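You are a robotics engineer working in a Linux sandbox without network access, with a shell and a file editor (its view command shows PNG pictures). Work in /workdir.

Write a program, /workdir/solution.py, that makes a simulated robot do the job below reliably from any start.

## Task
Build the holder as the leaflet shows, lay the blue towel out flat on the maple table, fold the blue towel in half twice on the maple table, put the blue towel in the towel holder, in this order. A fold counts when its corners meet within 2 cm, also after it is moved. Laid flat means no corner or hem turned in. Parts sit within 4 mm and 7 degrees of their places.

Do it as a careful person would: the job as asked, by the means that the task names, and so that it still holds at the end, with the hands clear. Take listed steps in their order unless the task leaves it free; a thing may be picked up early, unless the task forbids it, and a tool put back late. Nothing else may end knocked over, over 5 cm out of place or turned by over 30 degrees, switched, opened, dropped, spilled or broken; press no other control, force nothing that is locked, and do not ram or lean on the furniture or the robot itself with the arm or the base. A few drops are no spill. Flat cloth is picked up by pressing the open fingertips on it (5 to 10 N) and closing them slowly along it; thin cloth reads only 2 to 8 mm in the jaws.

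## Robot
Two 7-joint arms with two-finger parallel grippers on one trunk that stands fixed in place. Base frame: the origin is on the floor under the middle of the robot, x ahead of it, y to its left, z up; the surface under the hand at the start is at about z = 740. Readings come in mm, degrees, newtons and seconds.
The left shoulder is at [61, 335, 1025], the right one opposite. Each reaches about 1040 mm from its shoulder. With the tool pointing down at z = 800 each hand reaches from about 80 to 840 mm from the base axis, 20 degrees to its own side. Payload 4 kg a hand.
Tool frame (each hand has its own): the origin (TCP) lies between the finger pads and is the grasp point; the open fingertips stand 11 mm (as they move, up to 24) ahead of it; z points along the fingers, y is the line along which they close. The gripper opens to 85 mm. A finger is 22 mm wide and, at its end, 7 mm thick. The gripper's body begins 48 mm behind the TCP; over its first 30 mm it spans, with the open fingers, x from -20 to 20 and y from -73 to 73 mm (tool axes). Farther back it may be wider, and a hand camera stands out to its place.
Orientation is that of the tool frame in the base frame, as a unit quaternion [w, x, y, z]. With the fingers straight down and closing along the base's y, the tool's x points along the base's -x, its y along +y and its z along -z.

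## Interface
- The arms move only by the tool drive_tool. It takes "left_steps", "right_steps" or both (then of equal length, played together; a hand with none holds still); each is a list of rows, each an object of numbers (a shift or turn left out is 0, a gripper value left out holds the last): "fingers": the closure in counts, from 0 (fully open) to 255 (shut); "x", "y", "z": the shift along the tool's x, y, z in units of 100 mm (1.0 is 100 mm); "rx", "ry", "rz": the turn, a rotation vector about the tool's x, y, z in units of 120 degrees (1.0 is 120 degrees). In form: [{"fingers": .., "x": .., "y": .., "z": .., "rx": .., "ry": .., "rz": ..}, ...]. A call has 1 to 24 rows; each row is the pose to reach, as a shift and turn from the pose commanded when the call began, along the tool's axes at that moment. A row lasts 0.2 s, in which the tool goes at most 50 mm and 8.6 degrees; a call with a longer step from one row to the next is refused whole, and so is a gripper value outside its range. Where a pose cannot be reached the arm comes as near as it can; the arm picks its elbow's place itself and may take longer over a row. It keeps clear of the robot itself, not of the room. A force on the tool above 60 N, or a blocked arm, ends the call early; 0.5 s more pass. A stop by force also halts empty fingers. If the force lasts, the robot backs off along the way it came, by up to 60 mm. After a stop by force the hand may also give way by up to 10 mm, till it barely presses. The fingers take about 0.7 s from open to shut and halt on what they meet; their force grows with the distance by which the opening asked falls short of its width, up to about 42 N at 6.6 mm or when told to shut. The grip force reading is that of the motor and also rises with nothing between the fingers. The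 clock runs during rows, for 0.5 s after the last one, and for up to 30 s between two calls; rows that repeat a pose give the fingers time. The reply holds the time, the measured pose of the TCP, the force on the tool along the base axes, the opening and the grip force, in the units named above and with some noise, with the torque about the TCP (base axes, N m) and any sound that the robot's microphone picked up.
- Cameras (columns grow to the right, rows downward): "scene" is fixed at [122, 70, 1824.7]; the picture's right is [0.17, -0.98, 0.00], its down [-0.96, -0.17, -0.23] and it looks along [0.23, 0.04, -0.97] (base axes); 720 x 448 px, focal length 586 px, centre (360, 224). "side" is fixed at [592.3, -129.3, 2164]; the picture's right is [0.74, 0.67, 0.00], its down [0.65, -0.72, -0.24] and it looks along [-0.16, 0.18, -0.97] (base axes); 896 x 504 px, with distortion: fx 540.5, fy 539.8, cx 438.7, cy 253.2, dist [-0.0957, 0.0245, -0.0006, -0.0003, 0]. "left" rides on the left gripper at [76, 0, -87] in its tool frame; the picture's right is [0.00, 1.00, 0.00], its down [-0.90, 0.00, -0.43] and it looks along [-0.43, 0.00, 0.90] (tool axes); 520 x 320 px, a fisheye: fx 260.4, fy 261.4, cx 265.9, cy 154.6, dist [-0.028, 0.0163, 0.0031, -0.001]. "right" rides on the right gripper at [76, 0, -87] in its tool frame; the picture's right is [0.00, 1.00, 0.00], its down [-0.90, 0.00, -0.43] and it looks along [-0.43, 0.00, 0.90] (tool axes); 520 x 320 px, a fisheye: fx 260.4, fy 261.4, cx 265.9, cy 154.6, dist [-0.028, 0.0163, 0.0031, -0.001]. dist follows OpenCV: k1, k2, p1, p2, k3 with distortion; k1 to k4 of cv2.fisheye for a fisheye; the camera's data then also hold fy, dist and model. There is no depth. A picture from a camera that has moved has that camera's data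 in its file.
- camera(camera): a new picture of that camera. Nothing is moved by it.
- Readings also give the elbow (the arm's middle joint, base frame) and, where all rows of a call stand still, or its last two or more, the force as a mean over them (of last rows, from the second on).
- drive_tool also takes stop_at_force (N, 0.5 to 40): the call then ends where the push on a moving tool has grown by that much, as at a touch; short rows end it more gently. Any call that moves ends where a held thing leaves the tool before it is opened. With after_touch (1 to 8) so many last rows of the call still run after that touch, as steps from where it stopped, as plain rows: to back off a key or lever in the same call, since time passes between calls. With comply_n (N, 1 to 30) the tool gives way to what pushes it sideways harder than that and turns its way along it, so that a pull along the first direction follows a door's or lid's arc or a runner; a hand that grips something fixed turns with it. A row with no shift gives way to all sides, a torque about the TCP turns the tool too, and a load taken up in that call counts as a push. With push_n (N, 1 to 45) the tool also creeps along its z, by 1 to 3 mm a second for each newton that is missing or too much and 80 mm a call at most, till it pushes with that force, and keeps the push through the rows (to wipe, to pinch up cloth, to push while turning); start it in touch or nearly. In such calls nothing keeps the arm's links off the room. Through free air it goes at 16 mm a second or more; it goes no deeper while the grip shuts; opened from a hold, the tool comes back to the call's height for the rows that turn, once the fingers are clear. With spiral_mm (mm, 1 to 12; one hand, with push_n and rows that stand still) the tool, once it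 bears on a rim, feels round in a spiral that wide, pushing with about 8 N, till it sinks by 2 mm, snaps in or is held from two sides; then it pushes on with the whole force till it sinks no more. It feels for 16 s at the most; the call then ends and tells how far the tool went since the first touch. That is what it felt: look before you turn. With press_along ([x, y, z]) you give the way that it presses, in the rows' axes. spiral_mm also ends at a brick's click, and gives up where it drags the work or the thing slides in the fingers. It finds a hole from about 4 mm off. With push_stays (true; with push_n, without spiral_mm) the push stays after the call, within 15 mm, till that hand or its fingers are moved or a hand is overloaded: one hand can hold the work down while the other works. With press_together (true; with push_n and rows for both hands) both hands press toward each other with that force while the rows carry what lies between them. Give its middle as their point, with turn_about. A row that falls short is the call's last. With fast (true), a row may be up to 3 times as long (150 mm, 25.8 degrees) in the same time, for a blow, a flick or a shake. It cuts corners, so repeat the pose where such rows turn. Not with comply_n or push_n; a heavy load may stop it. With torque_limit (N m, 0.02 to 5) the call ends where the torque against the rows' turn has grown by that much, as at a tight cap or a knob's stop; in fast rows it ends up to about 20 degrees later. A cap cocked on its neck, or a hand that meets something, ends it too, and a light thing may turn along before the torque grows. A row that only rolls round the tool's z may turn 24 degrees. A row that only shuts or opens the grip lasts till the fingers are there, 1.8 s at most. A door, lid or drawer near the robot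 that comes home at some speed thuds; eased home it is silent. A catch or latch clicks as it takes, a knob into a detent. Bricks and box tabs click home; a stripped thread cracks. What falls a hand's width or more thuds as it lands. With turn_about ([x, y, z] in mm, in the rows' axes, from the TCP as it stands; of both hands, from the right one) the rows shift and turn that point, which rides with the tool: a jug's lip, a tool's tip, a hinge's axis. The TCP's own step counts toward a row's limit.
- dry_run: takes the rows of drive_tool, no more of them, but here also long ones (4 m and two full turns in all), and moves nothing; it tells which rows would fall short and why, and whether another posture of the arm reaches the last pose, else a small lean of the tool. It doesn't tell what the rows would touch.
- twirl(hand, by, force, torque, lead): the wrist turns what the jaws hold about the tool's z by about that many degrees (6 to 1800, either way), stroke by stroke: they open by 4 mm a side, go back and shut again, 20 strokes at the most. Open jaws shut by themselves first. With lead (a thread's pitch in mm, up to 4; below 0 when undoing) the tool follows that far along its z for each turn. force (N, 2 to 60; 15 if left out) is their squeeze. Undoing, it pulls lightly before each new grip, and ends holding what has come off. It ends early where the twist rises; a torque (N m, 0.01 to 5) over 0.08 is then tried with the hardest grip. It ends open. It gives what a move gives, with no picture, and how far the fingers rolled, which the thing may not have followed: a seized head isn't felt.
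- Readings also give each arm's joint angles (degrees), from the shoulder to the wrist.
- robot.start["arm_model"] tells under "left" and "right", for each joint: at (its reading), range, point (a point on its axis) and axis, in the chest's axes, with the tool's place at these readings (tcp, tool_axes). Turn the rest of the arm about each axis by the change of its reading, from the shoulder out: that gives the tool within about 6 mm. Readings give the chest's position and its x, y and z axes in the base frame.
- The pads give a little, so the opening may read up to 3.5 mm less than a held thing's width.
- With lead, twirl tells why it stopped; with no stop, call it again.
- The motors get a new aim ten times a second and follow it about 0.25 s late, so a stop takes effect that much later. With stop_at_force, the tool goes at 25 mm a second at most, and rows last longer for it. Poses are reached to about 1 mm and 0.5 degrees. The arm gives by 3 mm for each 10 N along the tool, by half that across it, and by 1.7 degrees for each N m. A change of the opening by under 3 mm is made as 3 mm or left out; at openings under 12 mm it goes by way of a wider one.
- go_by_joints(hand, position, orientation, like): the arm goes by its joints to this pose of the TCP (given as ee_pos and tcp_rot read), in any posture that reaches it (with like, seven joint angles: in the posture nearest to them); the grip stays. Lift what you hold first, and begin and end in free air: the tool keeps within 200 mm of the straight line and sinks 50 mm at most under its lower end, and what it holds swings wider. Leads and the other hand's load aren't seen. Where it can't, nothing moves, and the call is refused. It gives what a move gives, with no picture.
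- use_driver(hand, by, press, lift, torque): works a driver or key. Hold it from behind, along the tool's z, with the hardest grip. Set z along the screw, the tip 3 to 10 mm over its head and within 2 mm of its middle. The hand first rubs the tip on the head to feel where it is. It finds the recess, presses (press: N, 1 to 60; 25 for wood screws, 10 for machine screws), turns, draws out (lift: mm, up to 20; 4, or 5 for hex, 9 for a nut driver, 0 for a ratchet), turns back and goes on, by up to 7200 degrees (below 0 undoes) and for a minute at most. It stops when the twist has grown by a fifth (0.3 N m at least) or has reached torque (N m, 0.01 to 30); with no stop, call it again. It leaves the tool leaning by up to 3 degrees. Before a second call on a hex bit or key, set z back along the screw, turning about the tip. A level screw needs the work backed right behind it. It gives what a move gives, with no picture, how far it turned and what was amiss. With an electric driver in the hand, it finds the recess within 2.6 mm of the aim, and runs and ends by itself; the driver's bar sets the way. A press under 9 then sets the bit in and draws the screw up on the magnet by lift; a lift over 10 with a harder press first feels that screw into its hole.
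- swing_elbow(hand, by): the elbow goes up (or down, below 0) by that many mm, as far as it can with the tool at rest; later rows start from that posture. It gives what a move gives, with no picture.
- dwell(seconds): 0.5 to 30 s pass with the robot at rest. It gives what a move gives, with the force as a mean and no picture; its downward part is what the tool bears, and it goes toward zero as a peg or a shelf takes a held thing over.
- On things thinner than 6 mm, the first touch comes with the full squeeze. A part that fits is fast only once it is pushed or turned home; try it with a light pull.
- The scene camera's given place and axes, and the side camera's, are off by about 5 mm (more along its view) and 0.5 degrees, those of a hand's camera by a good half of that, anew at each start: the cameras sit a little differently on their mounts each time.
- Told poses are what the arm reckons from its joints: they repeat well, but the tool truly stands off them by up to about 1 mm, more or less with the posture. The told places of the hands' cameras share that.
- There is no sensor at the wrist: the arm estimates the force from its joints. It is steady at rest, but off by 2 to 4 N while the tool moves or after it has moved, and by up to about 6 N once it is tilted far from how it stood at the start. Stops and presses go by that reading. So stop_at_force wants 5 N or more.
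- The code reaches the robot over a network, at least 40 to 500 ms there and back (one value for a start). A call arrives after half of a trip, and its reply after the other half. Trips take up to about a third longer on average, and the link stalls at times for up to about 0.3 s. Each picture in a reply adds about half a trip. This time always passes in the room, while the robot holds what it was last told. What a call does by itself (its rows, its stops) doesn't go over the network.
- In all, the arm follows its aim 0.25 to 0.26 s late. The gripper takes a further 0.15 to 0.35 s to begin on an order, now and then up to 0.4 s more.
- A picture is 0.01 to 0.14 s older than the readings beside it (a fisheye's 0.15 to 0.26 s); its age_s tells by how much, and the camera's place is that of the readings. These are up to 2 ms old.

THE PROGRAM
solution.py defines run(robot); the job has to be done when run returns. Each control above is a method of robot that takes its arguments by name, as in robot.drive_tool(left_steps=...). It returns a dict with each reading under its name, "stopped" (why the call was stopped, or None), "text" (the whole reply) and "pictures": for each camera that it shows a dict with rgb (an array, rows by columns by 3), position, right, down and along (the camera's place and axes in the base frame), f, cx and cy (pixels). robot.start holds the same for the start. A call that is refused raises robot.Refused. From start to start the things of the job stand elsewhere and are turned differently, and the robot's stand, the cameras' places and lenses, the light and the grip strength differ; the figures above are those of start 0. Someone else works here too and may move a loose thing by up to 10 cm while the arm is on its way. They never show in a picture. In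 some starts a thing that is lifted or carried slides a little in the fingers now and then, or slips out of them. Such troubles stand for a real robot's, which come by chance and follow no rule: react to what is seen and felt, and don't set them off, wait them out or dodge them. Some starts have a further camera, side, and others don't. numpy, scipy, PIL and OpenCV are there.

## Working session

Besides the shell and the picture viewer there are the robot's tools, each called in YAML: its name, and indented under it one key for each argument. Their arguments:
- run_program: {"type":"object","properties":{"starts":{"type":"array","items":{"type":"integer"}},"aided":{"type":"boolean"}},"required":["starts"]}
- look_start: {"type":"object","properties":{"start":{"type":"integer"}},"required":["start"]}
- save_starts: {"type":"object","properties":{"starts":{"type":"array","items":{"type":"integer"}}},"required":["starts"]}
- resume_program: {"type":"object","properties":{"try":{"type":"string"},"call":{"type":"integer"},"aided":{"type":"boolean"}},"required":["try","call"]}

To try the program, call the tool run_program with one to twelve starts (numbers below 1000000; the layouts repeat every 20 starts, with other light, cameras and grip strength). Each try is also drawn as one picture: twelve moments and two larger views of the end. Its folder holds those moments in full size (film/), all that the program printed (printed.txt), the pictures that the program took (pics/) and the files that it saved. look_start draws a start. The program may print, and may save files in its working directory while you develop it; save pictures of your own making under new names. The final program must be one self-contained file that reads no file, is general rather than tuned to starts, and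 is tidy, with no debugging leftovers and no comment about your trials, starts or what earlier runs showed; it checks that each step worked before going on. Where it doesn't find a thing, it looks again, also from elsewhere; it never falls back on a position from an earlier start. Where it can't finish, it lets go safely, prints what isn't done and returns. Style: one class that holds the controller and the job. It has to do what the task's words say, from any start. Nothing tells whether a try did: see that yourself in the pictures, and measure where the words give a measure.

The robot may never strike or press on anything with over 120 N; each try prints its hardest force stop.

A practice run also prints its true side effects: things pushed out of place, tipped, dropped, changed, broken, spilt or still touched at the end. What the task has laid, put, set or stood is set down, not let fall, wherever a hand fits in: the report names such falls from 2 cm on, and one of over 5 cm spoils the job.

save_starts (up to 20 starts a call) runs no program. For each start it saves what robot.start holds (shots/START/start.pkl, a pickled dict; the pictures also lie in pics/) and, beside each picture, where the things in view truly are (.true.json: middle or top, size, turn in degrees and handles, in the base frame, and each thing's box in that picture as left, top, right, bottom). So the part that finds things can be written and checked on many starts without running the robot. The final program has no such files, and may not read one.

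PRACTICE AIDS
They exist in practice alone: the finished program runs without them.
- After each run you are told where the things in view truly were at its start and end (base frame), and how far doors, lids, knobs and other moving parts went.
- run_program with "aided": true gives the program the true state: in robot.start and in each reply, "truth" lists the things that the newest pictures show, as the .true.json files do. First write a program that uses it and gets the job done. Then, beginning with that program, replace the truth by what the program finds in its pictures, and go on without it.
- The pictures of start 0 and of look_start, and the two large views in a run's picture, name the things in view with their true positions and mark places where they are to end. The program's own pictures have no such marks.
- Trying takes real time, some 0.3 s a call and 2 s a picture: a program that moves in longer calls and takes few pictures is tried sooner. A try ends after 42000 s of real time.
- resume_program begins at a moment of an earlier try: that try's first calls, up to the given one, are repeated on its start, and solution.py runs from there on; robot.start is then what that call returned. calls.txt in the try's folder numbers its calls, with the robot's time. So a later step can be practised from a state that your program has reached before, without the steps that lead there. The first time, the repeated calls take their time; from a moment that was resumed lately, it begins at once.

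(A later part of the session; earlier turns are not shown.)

```bash
cd /workdir; ls; wc -l src/*; cat mk.sh mkl.sh; cat src/a_head.py
```

```text
base.py
c1.py
cloth0.py
cloth1.py
e1.py
e10.py
e11.py
e12.py
e13.py
e14.py
e15.py
e16.py
e17.py
e18.py
e19.py
e2.py
e20.py
e21.py
e22.py
e23.py
e24.py
e25.py
e26.py
e27.py
e28.py
e29.py
e3.py
e30.py
e31.py
e32.py
e33.py
e34.py
e35.py
e36.py
e37.py
e38.py
e39.py
e4.py
e40.py
e41.py
e42.py
e5.py
e6.py
e7.py
e8.py
e9.py
f2.py
jl.py
lab.py
lg.py
lib0.py
m1.py
m2.py
mk.sh
mkl.sh
mock.py
mont.py
motion.py
old
pics
runs
shots
solution.py
src
start0
sv.sh
t1.py
t10.py
t11.py
t12.py
t13.py
t14.py
t15.py
t16.py
t17.py
t18.py
t19.py
t2.py
t20.py
t21.py
t22.py
t3.py
t4.py
t5.py
t6.py
t7.py
t8.py
t9.py
tc.py
tk.py
ts.sh
tv.py
tw.py
tz.py
v
vt.py
  312 src/a_head.py
  216 src/b_move.py
  146 src/c_see.py
  293 src/d_build.py
  214 src/e_towel.py
   56 src/y_dev.py
 1237 total
#!/bin/bash
cd /workdir; cat src/[a-x]_*.py src/y_dev.py $1 > solution.py; python -c "import solution"
#!/bin/bash
# mkl.sh eN.py run start : lab build with that try's camera mounts
cd /workdir; (cat src/[a-x]_*.py src/y_dev.py lab.py; echo "MOUNT = $(cat runs/$(printf %03d $2)_start$3/mount.txt)"; cat $1) > solution.py; python -c "import solution"
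"""Build the towel holder, lay the towel flat, fold it twice and put it in the holder.

Lengths are in mm, angles in degrees and forces in N, in the robot's base frame. A hand's pose is
(x, y, z, yaw, pitch, roll), where x, y, z is the place of its shut fingertips. Everything is found
with the two hand cameras, which are first calibrated on the holder's base.
"""
from contextlib import suppress
from itertools import chain, combinations, permutations, product
from types import SimpleNamespace

import cv2
import numpy as np
from scipy.optimize import differential_evolution
from scipy.spatial.transform import Rotation

HANDS = {'left': 1, 'right': -1}                 # each with the sign of y on its side
TABLE = 740.0                   # height of the table top
EDGE = 195.0                    # x of its near edge
TIP = 24.0                      # shut fingertips ahead of the TCP
WRIST = 309.0                   # wrist behind the TCP
UPPER_ARM, FOREARM = 421.0, 314.0
REACH = (268.0, 705.0)          # wrist distances from the shoulder that the arms manage
OPEN = 85.0                     # the jaws' widest opening
CLEAR = 900.0                   # fingertip height for going from place to place
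CARRY = 843.0                   # height of a carried slat's lower edge

BASE = (284.0, 224.0, 19.0)     # parts as length, width, height
SIDE = (260.0, 10.0, 60.0)
CROSS = (236.0, 10.0, 68.0)
GROOVE = (261.8, 11.8, 12.0)
GROOVE_OFFSET = 98.0            # grooves from the base's middle line
NOTCH_OFFSET = 110.0            # a side slat's notch from its middle
BITE = 36.0                     # how far the fingertips reach down a slat
SEARCH = (0, 1.3, -1.3, 2.6, -2.6, 3.9, -3.9, 5.2, -5.2)    # offsets at which a seat is felt for

TOWEL = (390.0, 270.0)
STRIPES = 38.6                  # the pitch of its white stripes, which run lengthwise
MARGINS = (23.5, 13.5)          # the first stripe's middle from either long hem
PINCH = 48.0                    # the opening from which cloth is pinched up
INSET = 12.0                    # how far inside a hem the middle of a fingertip goes

CELL = 2.0                      # the top view's grid covers the table within reach
GRID = np.stack(np.meshgrid(np.arange(150, 720, CELL), np.arange(-560, 800, CELL), indexing='ij'), -1)


def unit(v):
    return np.asarray(v, float) / (np.linalg.norm(v, axis=-1, keepdims=True) + 1e-12)


def heading(angle):
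    return np.array([np.cos(np.radians(angle)), np.sin(np.radians(angle))])


def bearing(v):
    return float(np.degrees(np.arctan2(v[1], v[0])))


def wrap(angle, about=0.0, period=360.0):
    return about + (angle - about + period / 2) % period - period / 2


def angle_between(axes, others):
    return np.degrees(Rotation.from_matrix(axes.T @ others).magnitude())


def pose(place, yaw, pitch=0.0, roll=0.0):
    return np.array([*place, yaw, pitch, roll], float)


def frame(yaw, pitch=0.0, roll=0.0):
    """Tool axes: pitch leans the fingers about their closing line, roll leans them along it."""
    return Rotation.from_euler('ZXY', [yaw, roll, 180 - pitch], degrees=True).as_matrix()


def drawn_back(width):
    """How far the fingertips stand behind their shut place at this opening."""
    return 57 * (np.cos(np.radians(6)) - np.sqrt(1 - (width / 114 - 0.1045) ** 2))


def part(size, middle, axes):
    """A box whose axes run along its length, width and height."""
    return SimpleNamespace(size=size, middle=np.array(middle, float), axes=axes, yaw=bearing(axes[:, 0]))


def standing(size, xy, bottom, yaw, tilt=0.0, lean=0.0):
    """A part with its lowest corner at the height bottom; tilt dips its front end, lean turns it about its length."""
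    axes = Rotation.from_euler('ZYX', [yaw, tilt, lean], degrees=True).as_matrix()
    return part(size, [*xy, bottom + abs(axes[2]) @ size / 2], axes)


def foot(thing):
    return thing.middle[2] - abs(thing.axes[2]) @ thing.size / 2


def local(thing, along, across=0.0):
    """The xy of a point given in a part's own axes."""
    return thing.middle[:2] + along * heading(thing.yaw) + across * heading(thing.yaw + 90)


def sample(view, image, points):
    """The image's values where these points show in the view; 0 outside the picture."""
    x, y, z = np.moveaxis((points - view.place) @ view.axes, -1, 0)
    radius = np.hypot(x, y) + 1e-9
    angle = np.arctan2(radius, z)
    scale = angle * np.polyval([*view.dist[::-1], 1], np.minimum(angle, 1.4) ** 2) / radius
    column, row = x * scale * view.focal[0] + view.centre[0], y * scale * view.focal[1] + view.centre[1]
    return cv2.remap(image, np.atleast_2d(column).astype(np.float32), np.atleast_2d(row).astype(np.float32),
                     cv2.INTER_LINEAR).reshape(x.shape + image.shape[2:])


def overhead(view, image, z):
    """The image as a top view of the plane at height z."""
    return sample(view, image, np.dstack([GRID, np.full(GRID.shape[:2], z)]))


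def hits(thing, eye, points):
    """Which sight lines from the eye through the points meet the part."""
    axes, half = thing.axes, np.array(thing.size) / 2
    origin, rays = (eye - thing.middle) @ axes, (points - eye) @ axes + 1e-9
    a, b = (-half - origin) / rays, (half - origin) / rays
    return np.minimum(a, b).max(-1) < np.maximum(a, b).min(-1)


def outline(thing, eye):
    """Points on the part's outline as seen from the eye, and unit normals toward the brighter side."""
    axes, half = thing.axes, np.array(thing.size) / 2
    near = (eye - thing.middle) @ axes
    edges = []
    for (i, j), a, b in product(combinations(range(3), 2), (-1, 1), (-1, 1)):
        if (a * near[i] > half[i]) != (b * near[j] > half[j]):
            out = a * np.eye(3)[i] + b * np.eye(3)[j]
            edges.append((out * half, 3 - i - j, half[3 - i - j], np.zeros(3)))
    if thing.size == BASE:
        for side, (i, j), a in product((-1, 1), ((0, 1), (1, 0)), (-1, 1)):
            middle = np.array([0, side * GROOVE_OFFSET, half[2]])
            edges.append((middle + a * GROOVE[i] / 2 * np.eye(3)[i], j, GROOVE[j] / 2, middle))
    points, normals = [], []
    for middle, k, length, inside in edges:
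        steps = np.linspace(3 - length, length - 3, max(2, int(length / 3)))
        normal = unit(np.cross(middle - near, np.eye(3)[k]))
        points.append(middle + steps[:, None] * np.eye(3)[k])
        normals.append(np.tile(normal * np.sign(normal @ (middle - inside)), (len(steps), 1)))
    return np.vstack(points) @ axes.T + thing.middle, np.vstack(normals) @ axes.T


def inside(thing, xy, margin=0.0):
    """Which of the points lie within the part's footprint, grown by the margin."""
    offset = xy - thing.middle[:2]
    return ((abs(offset @ heading(thing.yaw)) < thing.size[0] / 2 + margin)
            & (abs(offset @ heading(thing.yaw + 90)) < thing.size[1] / 2 + margin))


def oblongs(evidence, size, rim, least, step=3):
    """The xy and yaw of oblongs, best first, in a top view that is 1 on them and -1 around them."""
    reach = int((np.hypot(*size[:2]) / 2 + rim) / CELL) + 1
    offsets = np.moveaxis(np.mgrid[-reach:reach + 1, -reach:reach + 1], 0, -1) * CELL
    yaws, scores = np.arange(-90, 90, step), []
    for yaw in yaws:
        shape = standing(size, (0, 0), 0, yaw)
        inner = inside(shape, offsets)
        outer = inside(shape, offsets, rim) & ~inner
        kernel = (inner / inner.sum() - outer / outer.sum()).astype(np.float32) / 2
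        scores.append(cv2.filter2D(evidence, -1, kernel, borderType=cv2.BORDER_CONSTANT))
    score, yaw = np.max(scores, 0), yaws[np.argmax(scores, 0)]
    while score.max() > least:
        at = np.unravel_index(score.argmax(), score.shape)
        yield GRID[at], float(yaw[at])
        score[inside(standing(size, GRID[at], 0, yaw[at]), GRID, rim)] = 0


def likeness(states, size, views):
    """How well slats match the unexplained walnut and edges in the views; a state holds standing's numbers."""
    half, unit_axes = np.array(size) / 2, np.eye(3)
    edges = [(a * unit_axes[i], b * unit_axes[j], step * unit_axes[3 - i - j], weight)
             for (i, j), steps, weight in (((1, 2), np.linspace(-0.75, 0.75, 8), 1), ((0, 2), [0], 3),
                                           ((0, 1), [-0.35, 0.35], 2))
             for a, b, step in product((-1, 1), (-1, 1), steps)]
    first, second, steps, weights = map(np.array, zip(*edges))
    rim, out = (first + second + steps) * half, 2.5 * (first + second)
    rounded = (second[:, 2] > 0) & ((first[:, 0] < 0) | (first[:, 0] > 0) & (size == CROSS))
    rim[rounded] -= 1.1 * out[rounded]
    core = np.array(list(product(np.linspace(-0.9, 0.9, 6), [0], (-0.7, 0, 0.7)))) * half
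    axes = Rotation.from_euler('ZYX', states[:, 3:], degrees=True).as_matrix()
    middles = states[:, :3] + np.outer(abs(axes[:, 2]) @ half, [0, 0, 1])
    points = middles[:, None] + np.vstack([rim, rim - out, rim + out, core]) @ axes.transpose(0, 2, 1)
    score = 0
    for view in views:
        eye = np.einsum('nij,ni->nj', axes, view.place - middles)
        a, b = (eye @ normals.T > abs(normals) @ half for normals in (first, second))
        on, within, beyond, body = np.split(sample(view, view.unexplained, points), len(rim) * np.arange(1, 4), 1)
        score += (np.average(on[..., 1], 1, (a | b) * weights) + 0.4 * body[..., 0].mean(1)
                  + 0.3 * np.average((within - beyond)[..., 0], 1, (a ^ b) * weights))
    return score / len(views)


def evolve(seeds, size, views):
    """The score and the slat that evolve from these states."""
    seeds = seeds + np.random.default_rng(0).normal(0, 1.2, (50, 6))
    low, high = seeds.min(0) - [25, 25, 25, 10, 15, 25], seeds.max(0) + [25, 25, 25, 10, 15, 25]
    low[2] = TABLE
    result = differential_evolution(
        lambda states: -likeness(states.T, size, views), list(zip(low, high)), strategy='randtobest1bin', maxiter=200,
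        tol=0.002, init=seeds, mutation=(0.4, 0.9), recombination=0.9, polish=False, vectorized=True,
        updating='deferred', seed=0)
    return -result.fun, standing(size, result.x[:2], *result.x[2:])


def best_slat(sizes, views):
    """The score and the slat that match the views best."""
    rng, count, found = np.random.default_rng(0), 4000, []
    walnut = np.mean([overhead(view, view.unexplained[..., 0], TABLE + 35) for view in views], 0)
    cells = GRID[(walnut > 0.25) & (GRID[..., 0] > 220) & (GRID[..., 0] < 560)]
    if len(cells) < 50:
        return 0.0, None
    for leans in (np.zeros(count), np.where(rng.random(count) < 0.5, 90, rng.uniform(20, 160, count))):
        yaws = np.where(rng.random(count) < 0.5, rng.normal(0, 12, count), rng.uniform(-90, 90, count))
        seeds = np.column_stack([rng.choice(cells, count), TABLE + rng.choice([0, 12, 19, 28, 67], count),
                                 yaws, np.zeros(count), leans])
        seeds = seeds[np.argsort(-likeness(seeds, sizes[0], views))[:50]]
        found += [evolve(seeds, size, views) for size in set(sizes)]
    slat = notched(max(found, key=lambda pair: pair[0])[1], views)
    angles = Rotation.from_matrix(slat.axes).as_euler('ZYX', degrees=True)
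    return evolve(np.array([*slat.middle[:2], foot(slat), *angles]), slat.size, views)


def notched(slat, views):
    """The slat with its axes turned so that its notches are where the views show them."""
    places, edge = ([NOTCH_OFFSET], 1) if slat.size == SIDE else ([-GROOVE_OFFSET, GROOVE_OFFSET], -1)
    spots = [((0, 0, edge), (0, 0, edge * slat.size[2] / 2))]
    spots += [((0, side, 0), (0, 5 * side, edge * (slat.size[2] / 2 - depth))) for side in (-1, 1) for depth in (6, 16)]
    scores = {}
    for flip in ((1, 1, 1), (-1, -1, 1), (1, -1, -1), (-1, 1, -1)):
        axes, scores[flip] = slat.axes * flip, 0.0
        for view, along, (normal, spot) in product(views, places, spots):
            lines = np.add.outer([along, 0.7 * along], np.arange(-8, 9, 1.0))[..., None] * [1, 0, 0] + spot
            points = slat.middle + lines @ axes.T
            notch, plain = sample(view, view.ridge, points).mean(1)
            facing = unit(view.place - points[0, 8]) @ axes @ normal
            scores[flip] += max(facing, 0) ** 2 * (notch - plain - 0.06) * sample(view, view.free, points).min()
    return part(slat.size, slat.middle, slat.axes * max(scores, key=scores.get))


def disc(cells):
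    return cv2.getStructuringElement(cv2.MORPH_ELLIPSE, (cells, cells))


def read(image, xy):
    """A top view's values at these places."""
    cells = np.clip(np.rint((xy - GRID[0, 0]) / CELL).astype(int), 0, np.array(image.shape) - 1)
    return image[cells[..., 0], cells[..., 1]]


def own_corners(towel):
    """The places on the towel's outline that look most like its own corners, with the ways of the long and short hem."""
    patch = np.array(list(product((5, 13, 21, 29), np.arange(3, 40, 3.0))))
    rim = np.array([(-6, b) for b in range(-6, 37, 6)] + [(a, -6) for a in range(0, 25, 6)], float)
    found = []
    for yaw, turn in product(range(0, 360, 6), (90, -90)):
        ways = np.array([heading(yaw), heading(yaw + turn)])
        places = towel.outline[:, None] + patch @ ways
        blue, white = read(towel.blue, places), read(towel.white, places)
        bare = 1 - read(towel.cloth, towel.outline[:, None] + rim @ ways).mean(1)
        for margin in MARGINS:
            off = abs(wrap(patch[:, 1] - margin, 0, STRIPES))
            scores = blue[:, (off > 10) & (patch[:, 1] > 4)].mean(1) * white[:, off < 5].mean(1) * bare ** 2
            found += [(scores[i], i, ways) for i in np.argsort(-scores)[:40]]
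    corners = []
    for score, i, ways in sorted(found, key=lambda entry: -entry[0]):
        if len(corners) < 6 and all(np.linalg.norm(towel.outline[i] - corner.xy) > 30 for corner in corners):
            corners.append(SimpleNamespace(xy=towel.outline[i], hems=ways, score=score))
    return corners


def hems(towel):
    """For each hem that starts at a likely corner: its length, how far it shows, and its two ends.

    An end has its xy, its score, and the ways along the hem and into the cloth.
    """
    corners = own_corners(towel)
    for length, order in zip(TOWEL, (1, -1)):
        ends = [SimpleNamespace(xy=corner.xy, score=corner.score, along=corner.hems[::order][0], into=corner.hems[::order][1])
                for corner in corners]
        for end in ends:
            runs = (towel.outline - end.xy) @ end.along - 0.6 * abs((towel.outline - end.xy) @ end.into)
            xy = towel.outline[runs.argmax()]
            back = unit(end.xy - xy)
            tip = SimpleNamespace(xy=xy, score=0.4, along=back, into=heading(wrap(bearing(back) + 90, bearing(end.into), 180)))
            yield length, runs.max(), end, next(
                (other for other in ends if other.score > 0.6 and np.linalg.norm(other.xy - xy) < 25
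                 and other.along @ tip.along > 0.8 and other.into @ tip.into > 0.7), tip)


def four_sides(points):
    """The corners, in turn, of the four straight sides along an outline, and how far it strays from them."""
    corners = cv2.boxPoints(cv2.minAreaRect(points.astype(np.float32))).astype(float)
    for _ in range(2):
        lines = []
        for a, b in zip(corners, np.roll(corners, -1, 0)):
            across = unit([a[1] - b[1], b[0] - a[0]])
            along, off = (points - a) @ (b - a) / np.sum((b - a) ** 2), (points - a) @ across
            side = (abs(along - 0.5) < 0.44) & (abs(off) < 25)
            slope, start = np.polyfit(along[side], off[side], 1) if side.sum() > 10 else (0, 0)
            lines.append(np.cross([*(a + start * across), 1], [*(b + (start + slope) * across), 1]))
        meetings = np.cross(np.roll(lines, 1, 0), lines)
        corners = meetings[:, :2] / meetings[:, 2:]
    strays = [abs(cv2.pointPolygonTest(shape.astype(np.float32), tuple(map(float, point)), True))
              for shape, others in ((corners, points), (points, corners)) for point in others]
    return corners, max(strays)


class TowelJob:
    """The controller and the job."""
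```

```bash
cd /workdir; cat src/b_move.py; cat src/c_see.py
```

```text
    def __init__(self, robot):
        self.robot, self.reading = robot, robot.start
        self.shoulder = {hand: np.array(robot.start['chest position']) + [61, side * 335, 0] for hand, side in HANDS.items()}
        self.mount = {hand: np.zeros(6) for hand in HANDS}      # each camera's error in shift and turn
        self.tint = dict.fromkeys(HANDS, (0, 0.16, -0.35))      # the most table each camera has seen, and its colour
        self.at, self.sent = {}, {}                             # last aim as a pose, and as TCP place and axes
        self.held = {}                                          # the opening under which a hand has lost its load
        self.base = None
        self.seated = []                                        # the places that hold their slat
        self.lane = None                                        # the free table's range in y, beside the holder
        for hand in HANDS:
            self.sync(hand)

    # ------------------------------------------------------------------ moving

    def axes(self, hand):
        return Rotation.from_quat(np.roll(self.reading[hand + '_tcp_rot'], -1)).as_matrix()

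    def tip(self, hand):
        return self.reading[hand + '_ee_pos'] + TIP * self.axes(hand)[:, 2]

    def width(self, hand):
        return self.reading[hand + '_grip_width']

    def sync(self, hand):
        """Take the measured pose as the aim. The wrist's joint tells which full turn the yaw is in."""
        axes, tip = self.axes(hand), self.tip(hand)
        yaw, roll, pitch = Rotation.from_matrix(axes * [-1, 1, -1]).as_euler('ZXY', degrees=True)
        forearm = tip - (TIP + WRIST) * axes[:, 2] - self.reading[hand + '_elbow']
        twist = self.reading[hand + '_joint angles'][6] * HANDS[hand]
        self.at[hand] = pose(tip, wrap(yaw, bearing(forearm) - 180 - twist), -pitch, roll)
        self.sent[hand] = tip - TIP * axes[:, 2], axes

    def easy_yaw(self, hand, xy):
        """The yaw at which the wrist is in the middle of its range."""
        return bearing(xy[:2] - self.shoulder[hand][:2]) - 180

    def posture(self, hand, aim):
        """The wrist's bearing and distance from the shoulder, and the lean of an upright arm's upper part."""
        wrist = aim[:3] - (TIP + WRIST) * frame(*aim[3:])[:, 2] - self.shoulder[hand]
        far = np.linalg.norm(wrist)
        lift = np.arccos(np.clip((UPPER_ARM ** 2 + far ** 2 - FOREARM ** 2) / (2 * UPPER_ARM * far), -1, 1))
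        return bearing(wrist), far, np.degrees(np.arccos(wrist[2] / far) - lift)

    def reaches(self, hand, aim, margin=3.0):
        """Whether the arm takes this pose with its elbow ahead of the shoulder and the wrist within its turn."""
        toward, far, lean = self.posture(hand, aim)
        return REACH[0] + margin < far < REACH[1] - margin and lean > 9 and 8 < toward - aim[3] < 352

    def vantage(self, hand, xy, height, yaw=None, slant=0.0, above=0.0):
        """A pose in which the camera, at this height, sees the place this far above the picture's middle."""
        yaw, target = self.easy_yaw(hand, xy) if yaw is None else yaw, np.array([*xy, TABLE + 30])
        for pitch in sorted(range(-55, 16, 4), key=lambda pitch: abs(pitch + 25 - above - slant)):
            sight = frame(yaw, pitch + 25 - above)[:, 2]
            camera = target + sight * (height - target[2]) / sight[2]
            aim = pose(camera - frame(yaw, pitch) @ [76, 0, -87 - TIP], yaw, pitch)
            if self.reaches(hand, aim):
                break
        return aim

    def holding(self, hand, thing, grip):
        """The pose of a hand whose pose in the part's own axes is grip."""
        turned = thing.axes @ frame(*grip[3:]) * [-1, 1, -1]
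        yaw, roll, pitch = Rotation.from_matrix(turned).as_euler('ZXY', degrees=True)
        aim = pose(thing.middle + thing.axes @ grip[:3], yaw, -pitch, roll)
        aim[3] = wrap(yaw, self.posture(hand, aim)[0] - 180)
        return aim

    def tool(self, hand, aim):
        """The TCP's place and axes for a pose, leaning as far as the arm's reach demands."""
        axes, arm = frame(*aim[3:]), aim[:3] - self.shoulder[hand]
        far, long = np.linalg.norm(arm), TIP + WRIST
        least, most = np.arccos(np.clip((far ** 2 + long ** 2 - np.square(REACH)) / (2 * long * far), -1, 1))
        angle = np.arccos(np.clip(axes[:, 2] @ arm / far, -1, 1))
        lean = unit(np.cross(arm, axes[:, 2])) * (np.clip(angle, least, most) - angle)
        axes = Rotation.from_rotvec(lean).as_matrix() @ axes
        return aim[:3] - TIP * axes[:, 2], axes

    def play(self, paths, widths=None, **options):
        """Drive the hands through their poses, one to a row. True if they arrived.

        A load that leaves its hand raises InterruptedError with the place where that happened.
        """
        count = len(next(iter(paths.values())))
        for first in range(0, count, 24):
            span = range(first, min(count, first + 24))
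            rows = {hand + '_steps': [] for hand in paths}
            for hand, i in product(paths, span):
                (place, axes), (origin, start) = self.tool(hand, paths[hand][i]), self.sent[hand]
                turn = Rotation.from_matrix(start.T @ axes).as_rotvec(degrees=True)
                values = np.concatenate([(place - origin) @ start / 100, turn / 120]).tolist()
                row = dict(zip(('x', 'y', 'z', 'rx', 'ry', 'rz'), values))
                if widths and hand in widths:
                    row['fingers'] = float(np.clip(255 * (1 - np.broadcast_to(widths[hand], count)[i] / OPEN), 0, 255))
                rows[hand + '_steps'].append(row)
            self.reading = self.robot.drive_tool(**rows, **options)
            arrived = [self.arrived(hand, paths[hand][span[-1]], options.get('push_n')) for hand in paths]
            for hand, least in self.held.items():
                if self.width(hand) < least:
                    del self.held[hand]
                    raise InterruptedError(self.tip(hand)[:2])
            if not all(arrived):
                return False
        return True

    def arrived(self, hand, aim, push):
        """Note where a call has left the hand's aim, and tell whether it is the one asked for."""
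        place, axes = self.tool(hand, aim)
        measured = np.array(self.reading[hand + '_ee_pos'])
        off, askew = np.linalg.norm(measured - place), angle_between(axes, self.axes(hand))
        if push and askew < 3:
            measured += 0.3 * push * axes[:, 2]         # the arm gives by this much
            self.at[hand], self.sent[hand] = pose(measured + TIP * axes[:, 2], *aim[3:]), (measured, axes)
        elif self.reading['stopped'] or off > 8 or askew > 3:
            self.sync(hand)
            return False
        else:
            self.at[hand] = aim.copy()
            self.sent[hand] = place if off < 1.5 else measured, axes if askew < 0.7 else self.axes(hand)
        return not self.reading['stopped']

    def trace(self, curve, step=45.0, turn=8.0, hold=0, ease=False, widths=None, **options):
        """Follow a curve, which gives the hands' poses from 0 to 1, in rows of this step and turn."""
        knots = np.linspace(0, 1, 41)
        cost = np.full(40, 1e-6)
        for hand in curve(0):
            tools = [self.tool(hand, curve(u)[hand]) for u in knots]
            cost = np.maximum(cost, [max(np.linalg.norm(b[0] - a[0]) / step, angle_between(a[1], b[1]) / turn)
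                                     for a, b in zip(tools, tools[1:])])
        total = np.concatenate([[0], np.cumsum(cost)])
        gains = np.ones(int(np.ceil(total[-1])) + 2 * ease)
        if ease and len(gains) > 4:
            gains[[0, 1, -2, -1]] = 1 / 3, 2 / 3, 2 / 3, 1 / 3
        rows = [curve(u) for u in np.interp(np.cumsum(gains) / gains.sum() * total[-1], total, knots)]
        rows += rows[-1:] * hold
        return self.play({hand: [row[hand] for row in rows] for hand in rows[0]}, widths, **options)

    def go(self, aims, **options):
        start = {hand: self.at[hand].copy() for hand in aims}
        return self.trace(lambda u: {hand: start[hand] + u * (aims[hand] - start[hand]) for hand in aims}, **options)

    def carry(self, aims, **options):
        """Take both hands to their poses, turning the line between them rather than shortening it on the way."""
        start = {hand: self.at[hand].copy() for hand in HANDS}
        first, last = ((poses['left'] - poses['right'])[:2] for poses in (start, aims))

        def curve(u):
            gap = (1 - u) * np.linalg.norm(first) + u * np.linalg.norm(last)
            bulge = gap * heading(bearing(first) + u * wrap(bearing(last) - bearing(first))) - (1 - u) * first - u * last
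            return {hand: (1 - u) * start[hand] + u * aims[hand] + pose([*(side * bulge / 2), 0], 0)
                    for hand, side in HANDS.items()}
        return self.trace(curve, **options)

    def shift(self, hands, by, **options):
        return self.go({hand: self.at[hand] + pose(by, 0) for hand in hands}, **options)

    def press(self, hands, force, rows=3, **options):
        """Press along the fingers from where the hands are."""
        return self.play({hand: [self.at[hand]] * rows for hand in hands}, push_n=force, **options)

    def grip(self, hands, width):
        self.held = {hand: least for hand, least in self.held.items() if hand not in hands}
        self.play({hand: [self.at[hand]] * 3 for hand in hands}, {hand: width for hand in hands})

    def untangle(self, hand):
        """Bring an arm whose elbow has gone round the shoulder back to an upright posture."""
        joints = self.reading[hand + '_joint angles']
        if joints[1] > 0 and abs(joints[2]) < 120:
            return
        aim = pose([430, np.clip(self.at[hand][1], *self.shoulder[hand][1] + [-150, 150]), 980], self.at[hand][3])
        toward, _, lean = self.posture(hand, aim)
        twist = np.clip(toward - 180 - aim[3], -150, 150)
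        aim[3] = toward - 180 - twist
        place, axes = self.tool(hand, aim)
        side = HANDS[hand]
        with suppress(self.robot.Refused):
            self.reading = self.robot.go_by_joints(
                hand=hand, position=place.tolist(), orientation=np.roll(Rotation.from_matrix(axes).as_quat(), 1).tolist(),
                like=[float(-side * toward), float(lean), 0, 95, 0, 70, float(side * twist)])
            self.sync(hand)

    def travel(self, aims, **options):
        """Go to poses by way of a height that clears everything on the table."""
        def lifted(aim):
            return aim + pose([0, 0, max(0, CLEAR - aim[2])], 0)
        for _ in range(3):
            low = {hand: lifted(self.at[hand]) for hand in aims if self.at[hand][2] < CLEAR - 5}
            if low:
                self.go(low)
            for hand in aims:
                self.untangle(hand)
            down = {hand: aim for hand, aim in aims.items() if aim[2] < CLEAR}
            if self.go({hand: lifted(aim) for hand, aim in aims.items()}, **options) and (not down or self.go(down)):
                return
        if any(np.linalg.norm(self.at[hand][:3] - aim[:3]) > 80 for hand, aim in aims.items()):
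            raise RuntimeError('a hand could not get to its place')

    def use(self, hand):
        """Take the other hand out of this one's way."""
        other, side = ('right', -1) if hand == 'left' else ('left', 1)
        rest = pose([340, side * 560, 960], -180)
        if np.linalg.norm(self.at[other][:3] - rest[:3]) > 10:
            self.travel({other: rest})

    def set_down(self):
        """Lower whatever is still held, over the free table if that is known, and let go."""
        hands, self.held = list(self.held), {}
        if hands:
            xy = np.mean([self.at[hand][:2] for hand in hands], 0)
            if self.lane:
                self.shift(hands, [*(np.clip(xy, (330, self.lane[0] + 60), (520, self.lane[1] - 50)) - xy), 0])
            self.shift(hands, [0, 0, TABLE + 5 - min(self.at[hand][2] for hand in hands)], step=10, stop_at_force=9)
        for hand in HANDS:
            if self.at[hand][2] < CLEAR or hand in hands:
                self.let_go(hand, self.width(hand))

    # ------------------------------------------------------------------ seeing

    def look(self, hand):
        return self.develop(hand, self.robot.camera(camera=hand)['pictures'][hand], self.width(hand))

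    def develop(self, hand, picture, width=OPEN):
        """Turn a hand camera's picture into a view with maps of the materials in it."""
        rgb = picture['rgb'].astype(np.float32)
        view = SimpleNamespace(
            hand=hand, told=np.array(picture['position'], float),
            told_axes=np.array([picture['right'], picture['down'], picture['along']], float).T,
            focal=np.array([picture['f'], picture['fy']]), centre=np.array([picture['cx'], picture['cy']]),
            dist=np.array(picture['dist'], float), grey=cv2.GaussianBlur(rgb.mean(2), (0, 0), 0.7))
        self.aim(view)
        x, y = np.meshgrid(*((np.arange(n) - c) / f for n, c, f in zip(rgb.shape[1::-1], view.centre, view.focal)))
        angle = radius = np.hypot(x, y) + 1e-9
        for _ in range(3):
            angle = radius / np.polyval([*view.dist[::-1], 1], angle ** 2)
        view.rays = np.dstack([x * np.sin(angle) / radius, y * np.sin(angle) / radius, np.cos(angle)])
        if width > OPEN - 5:
            fingers = (y > 0.56) | ((y > 0.12) & (abs(x) > 0.30) & (abs(x) < 0.28 + 1.7 * y))
        else:
            fingers = (abs(x) < 0.1) | ((y > 0.07) & (abs(x) < 0.23)) | (y > 0.27)
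        view.free = (~fingers & (radius < 0.97)).astype(np.float32)
        view.free[[0, 1, -2, -1]] = 0
        red, green, blue = np.moveaxis(np.log(cv2.GaussianBlur(rgb, (0, 0), 0.8) + 4), -1, 0)
        warm, cool = red - green, blue - green
        table = (overhead(view, view.free, TABLE) > 0.99) & (abs(GRID[..., 0] - 390) < 170)
        light, peak, *tones = (overhead(view, image, TABLE)[table]
                               for image in (green, cv2.dilate(rgb.max(2), np.ones((3, 3))), warm, cool))
        maple = (light > np.percentile(light, 80) - 0.35) & (peak < 252) & (tones[1] < -0.15)
        if maple.sum() > self.tint[hand][0]:
            self.tint[hand] = maple.sum(), *(np.median(tone[maple]) for tone in tones)
        warm, cool = warm - self.tint[hand][1], cool - self.tint[hand][2]
        redness = warm + 0.45 * cool        # shadows leave this as it is
        level = np.percentile(view.grey[view.free > 0], 75)
        lit = np.clip((view.grey / level - 0.12) / 0.15, 0, 1)
        view.walnut = np.clip((redness - 0.075) / 0.04, -1, 1) * lit * view.free
        slope = np.hypot(np.hypot(*np.gradient(np.log(view.grey + 0.1 * level))),
                         np.hypot(*np.gradient(np.clip(redness, -0.02, 0.17))) * 5 * lit)
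        view.ridge = (slope / np.hypot(cv2.dilate(slope, np.ones((5, 5))), 0.05)) ** 2 * view.free
        view.blueness = cool - warm         # 0 on the table, 0.4 on white and over 1 on the towel's blue
        return view

    def aim(self, view):
        """Place the view's camera by what is known of its mount."""
        shift, turn = self.mount[view.hand][:3], self.mount[view.hand][3:]
        view.place = view.told + view.told_axes @ shift
        view.axes = view.told_axes @ Rotation.from_rotvec(turn, degrees=True).as_matrix()

    def edges(self, view, thing, others, span):
        """The part's visible outline points, their normals, and how many pixels off the edge is found."""
        points, normals = outline(thing, view.place)
        step = normals * np.linalg.norm(points - view.place, axis=1, keepdims=True) / view.focal[0]
        offsets = np.arange(-span - 1, span + 1.1, 0.5)
        probes = points[:, None] + offsets[:, None] * step[:, None]
        keep = sample(view, view.free, probes).min(1) > 0.99
        for other in others:
            keep &= ~hits(other, view.place, points + 3 * step) & ~hits(other, view.place, points)
        profile = sample(view, view.grey, probes)
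        rise = (profile[:, 2:] - profile[:, :-2]) / (profile.mean(1, keepdims=True) + 15)
        peak = np.argmax((rise * np.exp(-(offsets[1:-1] / span) ** 2 / 2))[:, 1:-1], 1) + 1
        before, top, after = (rise[np.arange(len(rise)), peak + k] for k in (-1, 0, 1))
        found = offsets[peak + 1] + 0.25 * np.clip((after - before) / np.maximum(2 * top - before - after, 1e-6), -2, 2)
        return points[keep], normals[keep], found[keep], np.clip(top[keep] / 0.12, 0, 1) ** 2

    def fit(self, thing, views, others=(), calibrate=False, spans=(9, 6, 4, 3, 2.5, 2.5)):
        """Move the part, and if asked the camera's mount, onto the edges seen. Gives the share that fits."""
        hand, share = views[0].hand, 0.0
        spread = np.array([30, 30, 10, 1, 3, 3, 3, 0.3, 0.3, 0.3])      # part, edge blur, camera shift and turn
        spread[3:] *= 1 if calibrate else 1e-3
        for span in spans:
            rows, found, weights = [], [], []
            for view in views:
                points, normals, offsets, strength = self.edges(view, thing, others, span)
                rays = points - view.place
                gain = normals * view.focal[0] / np.linalg.norm(rays, axis=1, keepdims=True)
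                rows.append(np.column_stack([
                    gain[:, :2], np.radians(np.cross(points - thing.middle, gain)[:, 2]), np.ones(len(gain)),
                    -gain @ view.axes, -np.radians(np.cross(rays, gain)) @ view.axes]))
                found.append(offsets)
                weights.append(strength)
            rows, found, weights = np.vstack(rows), np.concatenate(found), np.concatenate(weights)
            if len(found) < 20:
                return 0.0
            prior = np.concatenate([np.zeros(4), -self.mount[hand] * calibrate])
            error = found
            for width in (span, span / 2, span / 4, span / 4):
                weighted = rows.T * weights / (1 + (error / width) ** 2)
                change = np.linalg.solve(weighted @ rows + np.diag(spread ** -2.0),
                                         weighted @ found + prior * spread ** -2.0)
                error = found - rows @ change
            vars(thing).update(vars(standing(BASE, thing.middle[:2] + change[:2], TABLE, thing.yaw + change[2])))
            if calibrate:
                self.mount[hand] = self.mount[hand] + change[4:]
                for view in views:
                    self.aim(view)
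            share = float(np.mean((abs(error) < 1.2) & (weights > 0.1)))
        return share

    def see_slats(self, views):
        """The loose slats that show in the views."""
        grooves = [standing(GROOVE, local(self.base, 0, side * GROOVE_OFFSET), TABLE + BASE[2] - GROOVE[2], self.base.yaw)
                   for side in (-1, 1)]
        table = standing((600, 1110, 0), (420, self.base.middle[1] + 305), TABLE, 0)
        known = [self.slat_place(name) for name in self.seated]
        sizes, found = [SIDE, SIDE, CROSS][len(known):], []
        while sizes:
            for view in views:
                rays = view.rays @ view.axes.T
                ground = view.place[:2] + rays[..., :2] * (TABLE - view.place[2]) / np.minimum(rays[..., 2:], -0.01)
                on_base, *others = (hits(thing, view.place, view.place + rays)
                                    for thing in (self.base, *grooves, *known, *found))
                new = view.free * inside(table, ground) * ~np.any(others, 0)
                plain = sum(cv2.erode(new * region, np.ones((5, 5))) for region in (on_base, ~on_base))
                maps = np.dstack([np.where(on_base, 0.5, view.walnut) * new, (view.ridge - 0.3) * plain])
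                view.unexplained = cv2.GaussianBlur(maps.astype(np.float32), (0, 0), 0.6)
            score, slat = best_slat(sizes, views)
            self.say(slat and f'  see{len(views)} {score:.2f} {slat.size[0]} {slat.middle} {slat.yaw:.0f} up{slat.axes[:, 2] * 10}' or 'none', [])
            if score < 0.3:
                break
            slat.score = score
            found.append(slat)
            sizes.remove(slat.size)
        return found

    def towel_in(self, views, z=TABLE + 2):
        """The towel's outline and top views of what all views agree on at this height; None if it does not show."""
        tones = [np.where(overhead(view, view.free, z) > 0.99, overhead(view, view.blueness, z), np.nan) for view in views]
        low, high = (np.nan_to_num(extreme.reduce(tones)) for extreme in (np.fmin, np.fmax))
        pale = np.clip((low - 0.2) / 0.1, 0, 1)
        near = cv2.dilate((high > 0.8).astype(np.uint8), disc(23))
        _, labels = cv2.connectedComponents(near * (pale > 0.5))
        areas = np.bincount(labels[high > 0.8], minlength=2)[1:]
        if areas.max() * CELL ** 2 < 5000:
            return None
        cloth = (labels == areas.argmax() + 1) & (low > 0.35 * cv2.dilate(low, disc(5)))
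        cloth = cv2.morphologyEx(cloth.astype(np.uint8), cv2.MORPH_CLOSE, disc(9))
        shape = max(cv2.findContours(cloth, cv2.RETR_EXTERNAL, cv2.CHAIN_APPROX_NONE)[0], key=len)
        outline = GRID[shape[:, 0, 1], shape[:, 0, 0]]
        corners, stray = four_sides(outline)
        return SimpleNamespace(
            blue=np.clip((low - 0.55) / 0.3, 0, 1), white=pale * np.clip((1 - high) / 0.3, 0, 1), cloth=cloth,
            other=(pale > 0.5) & (near == 0), outline=outline, corners=corners, stray=stray, middle=GRID[cloth > 0].mean(0),
            sides=np.linalg.norm(corners - np.roll(corners, -1, 0), axis=1))
```

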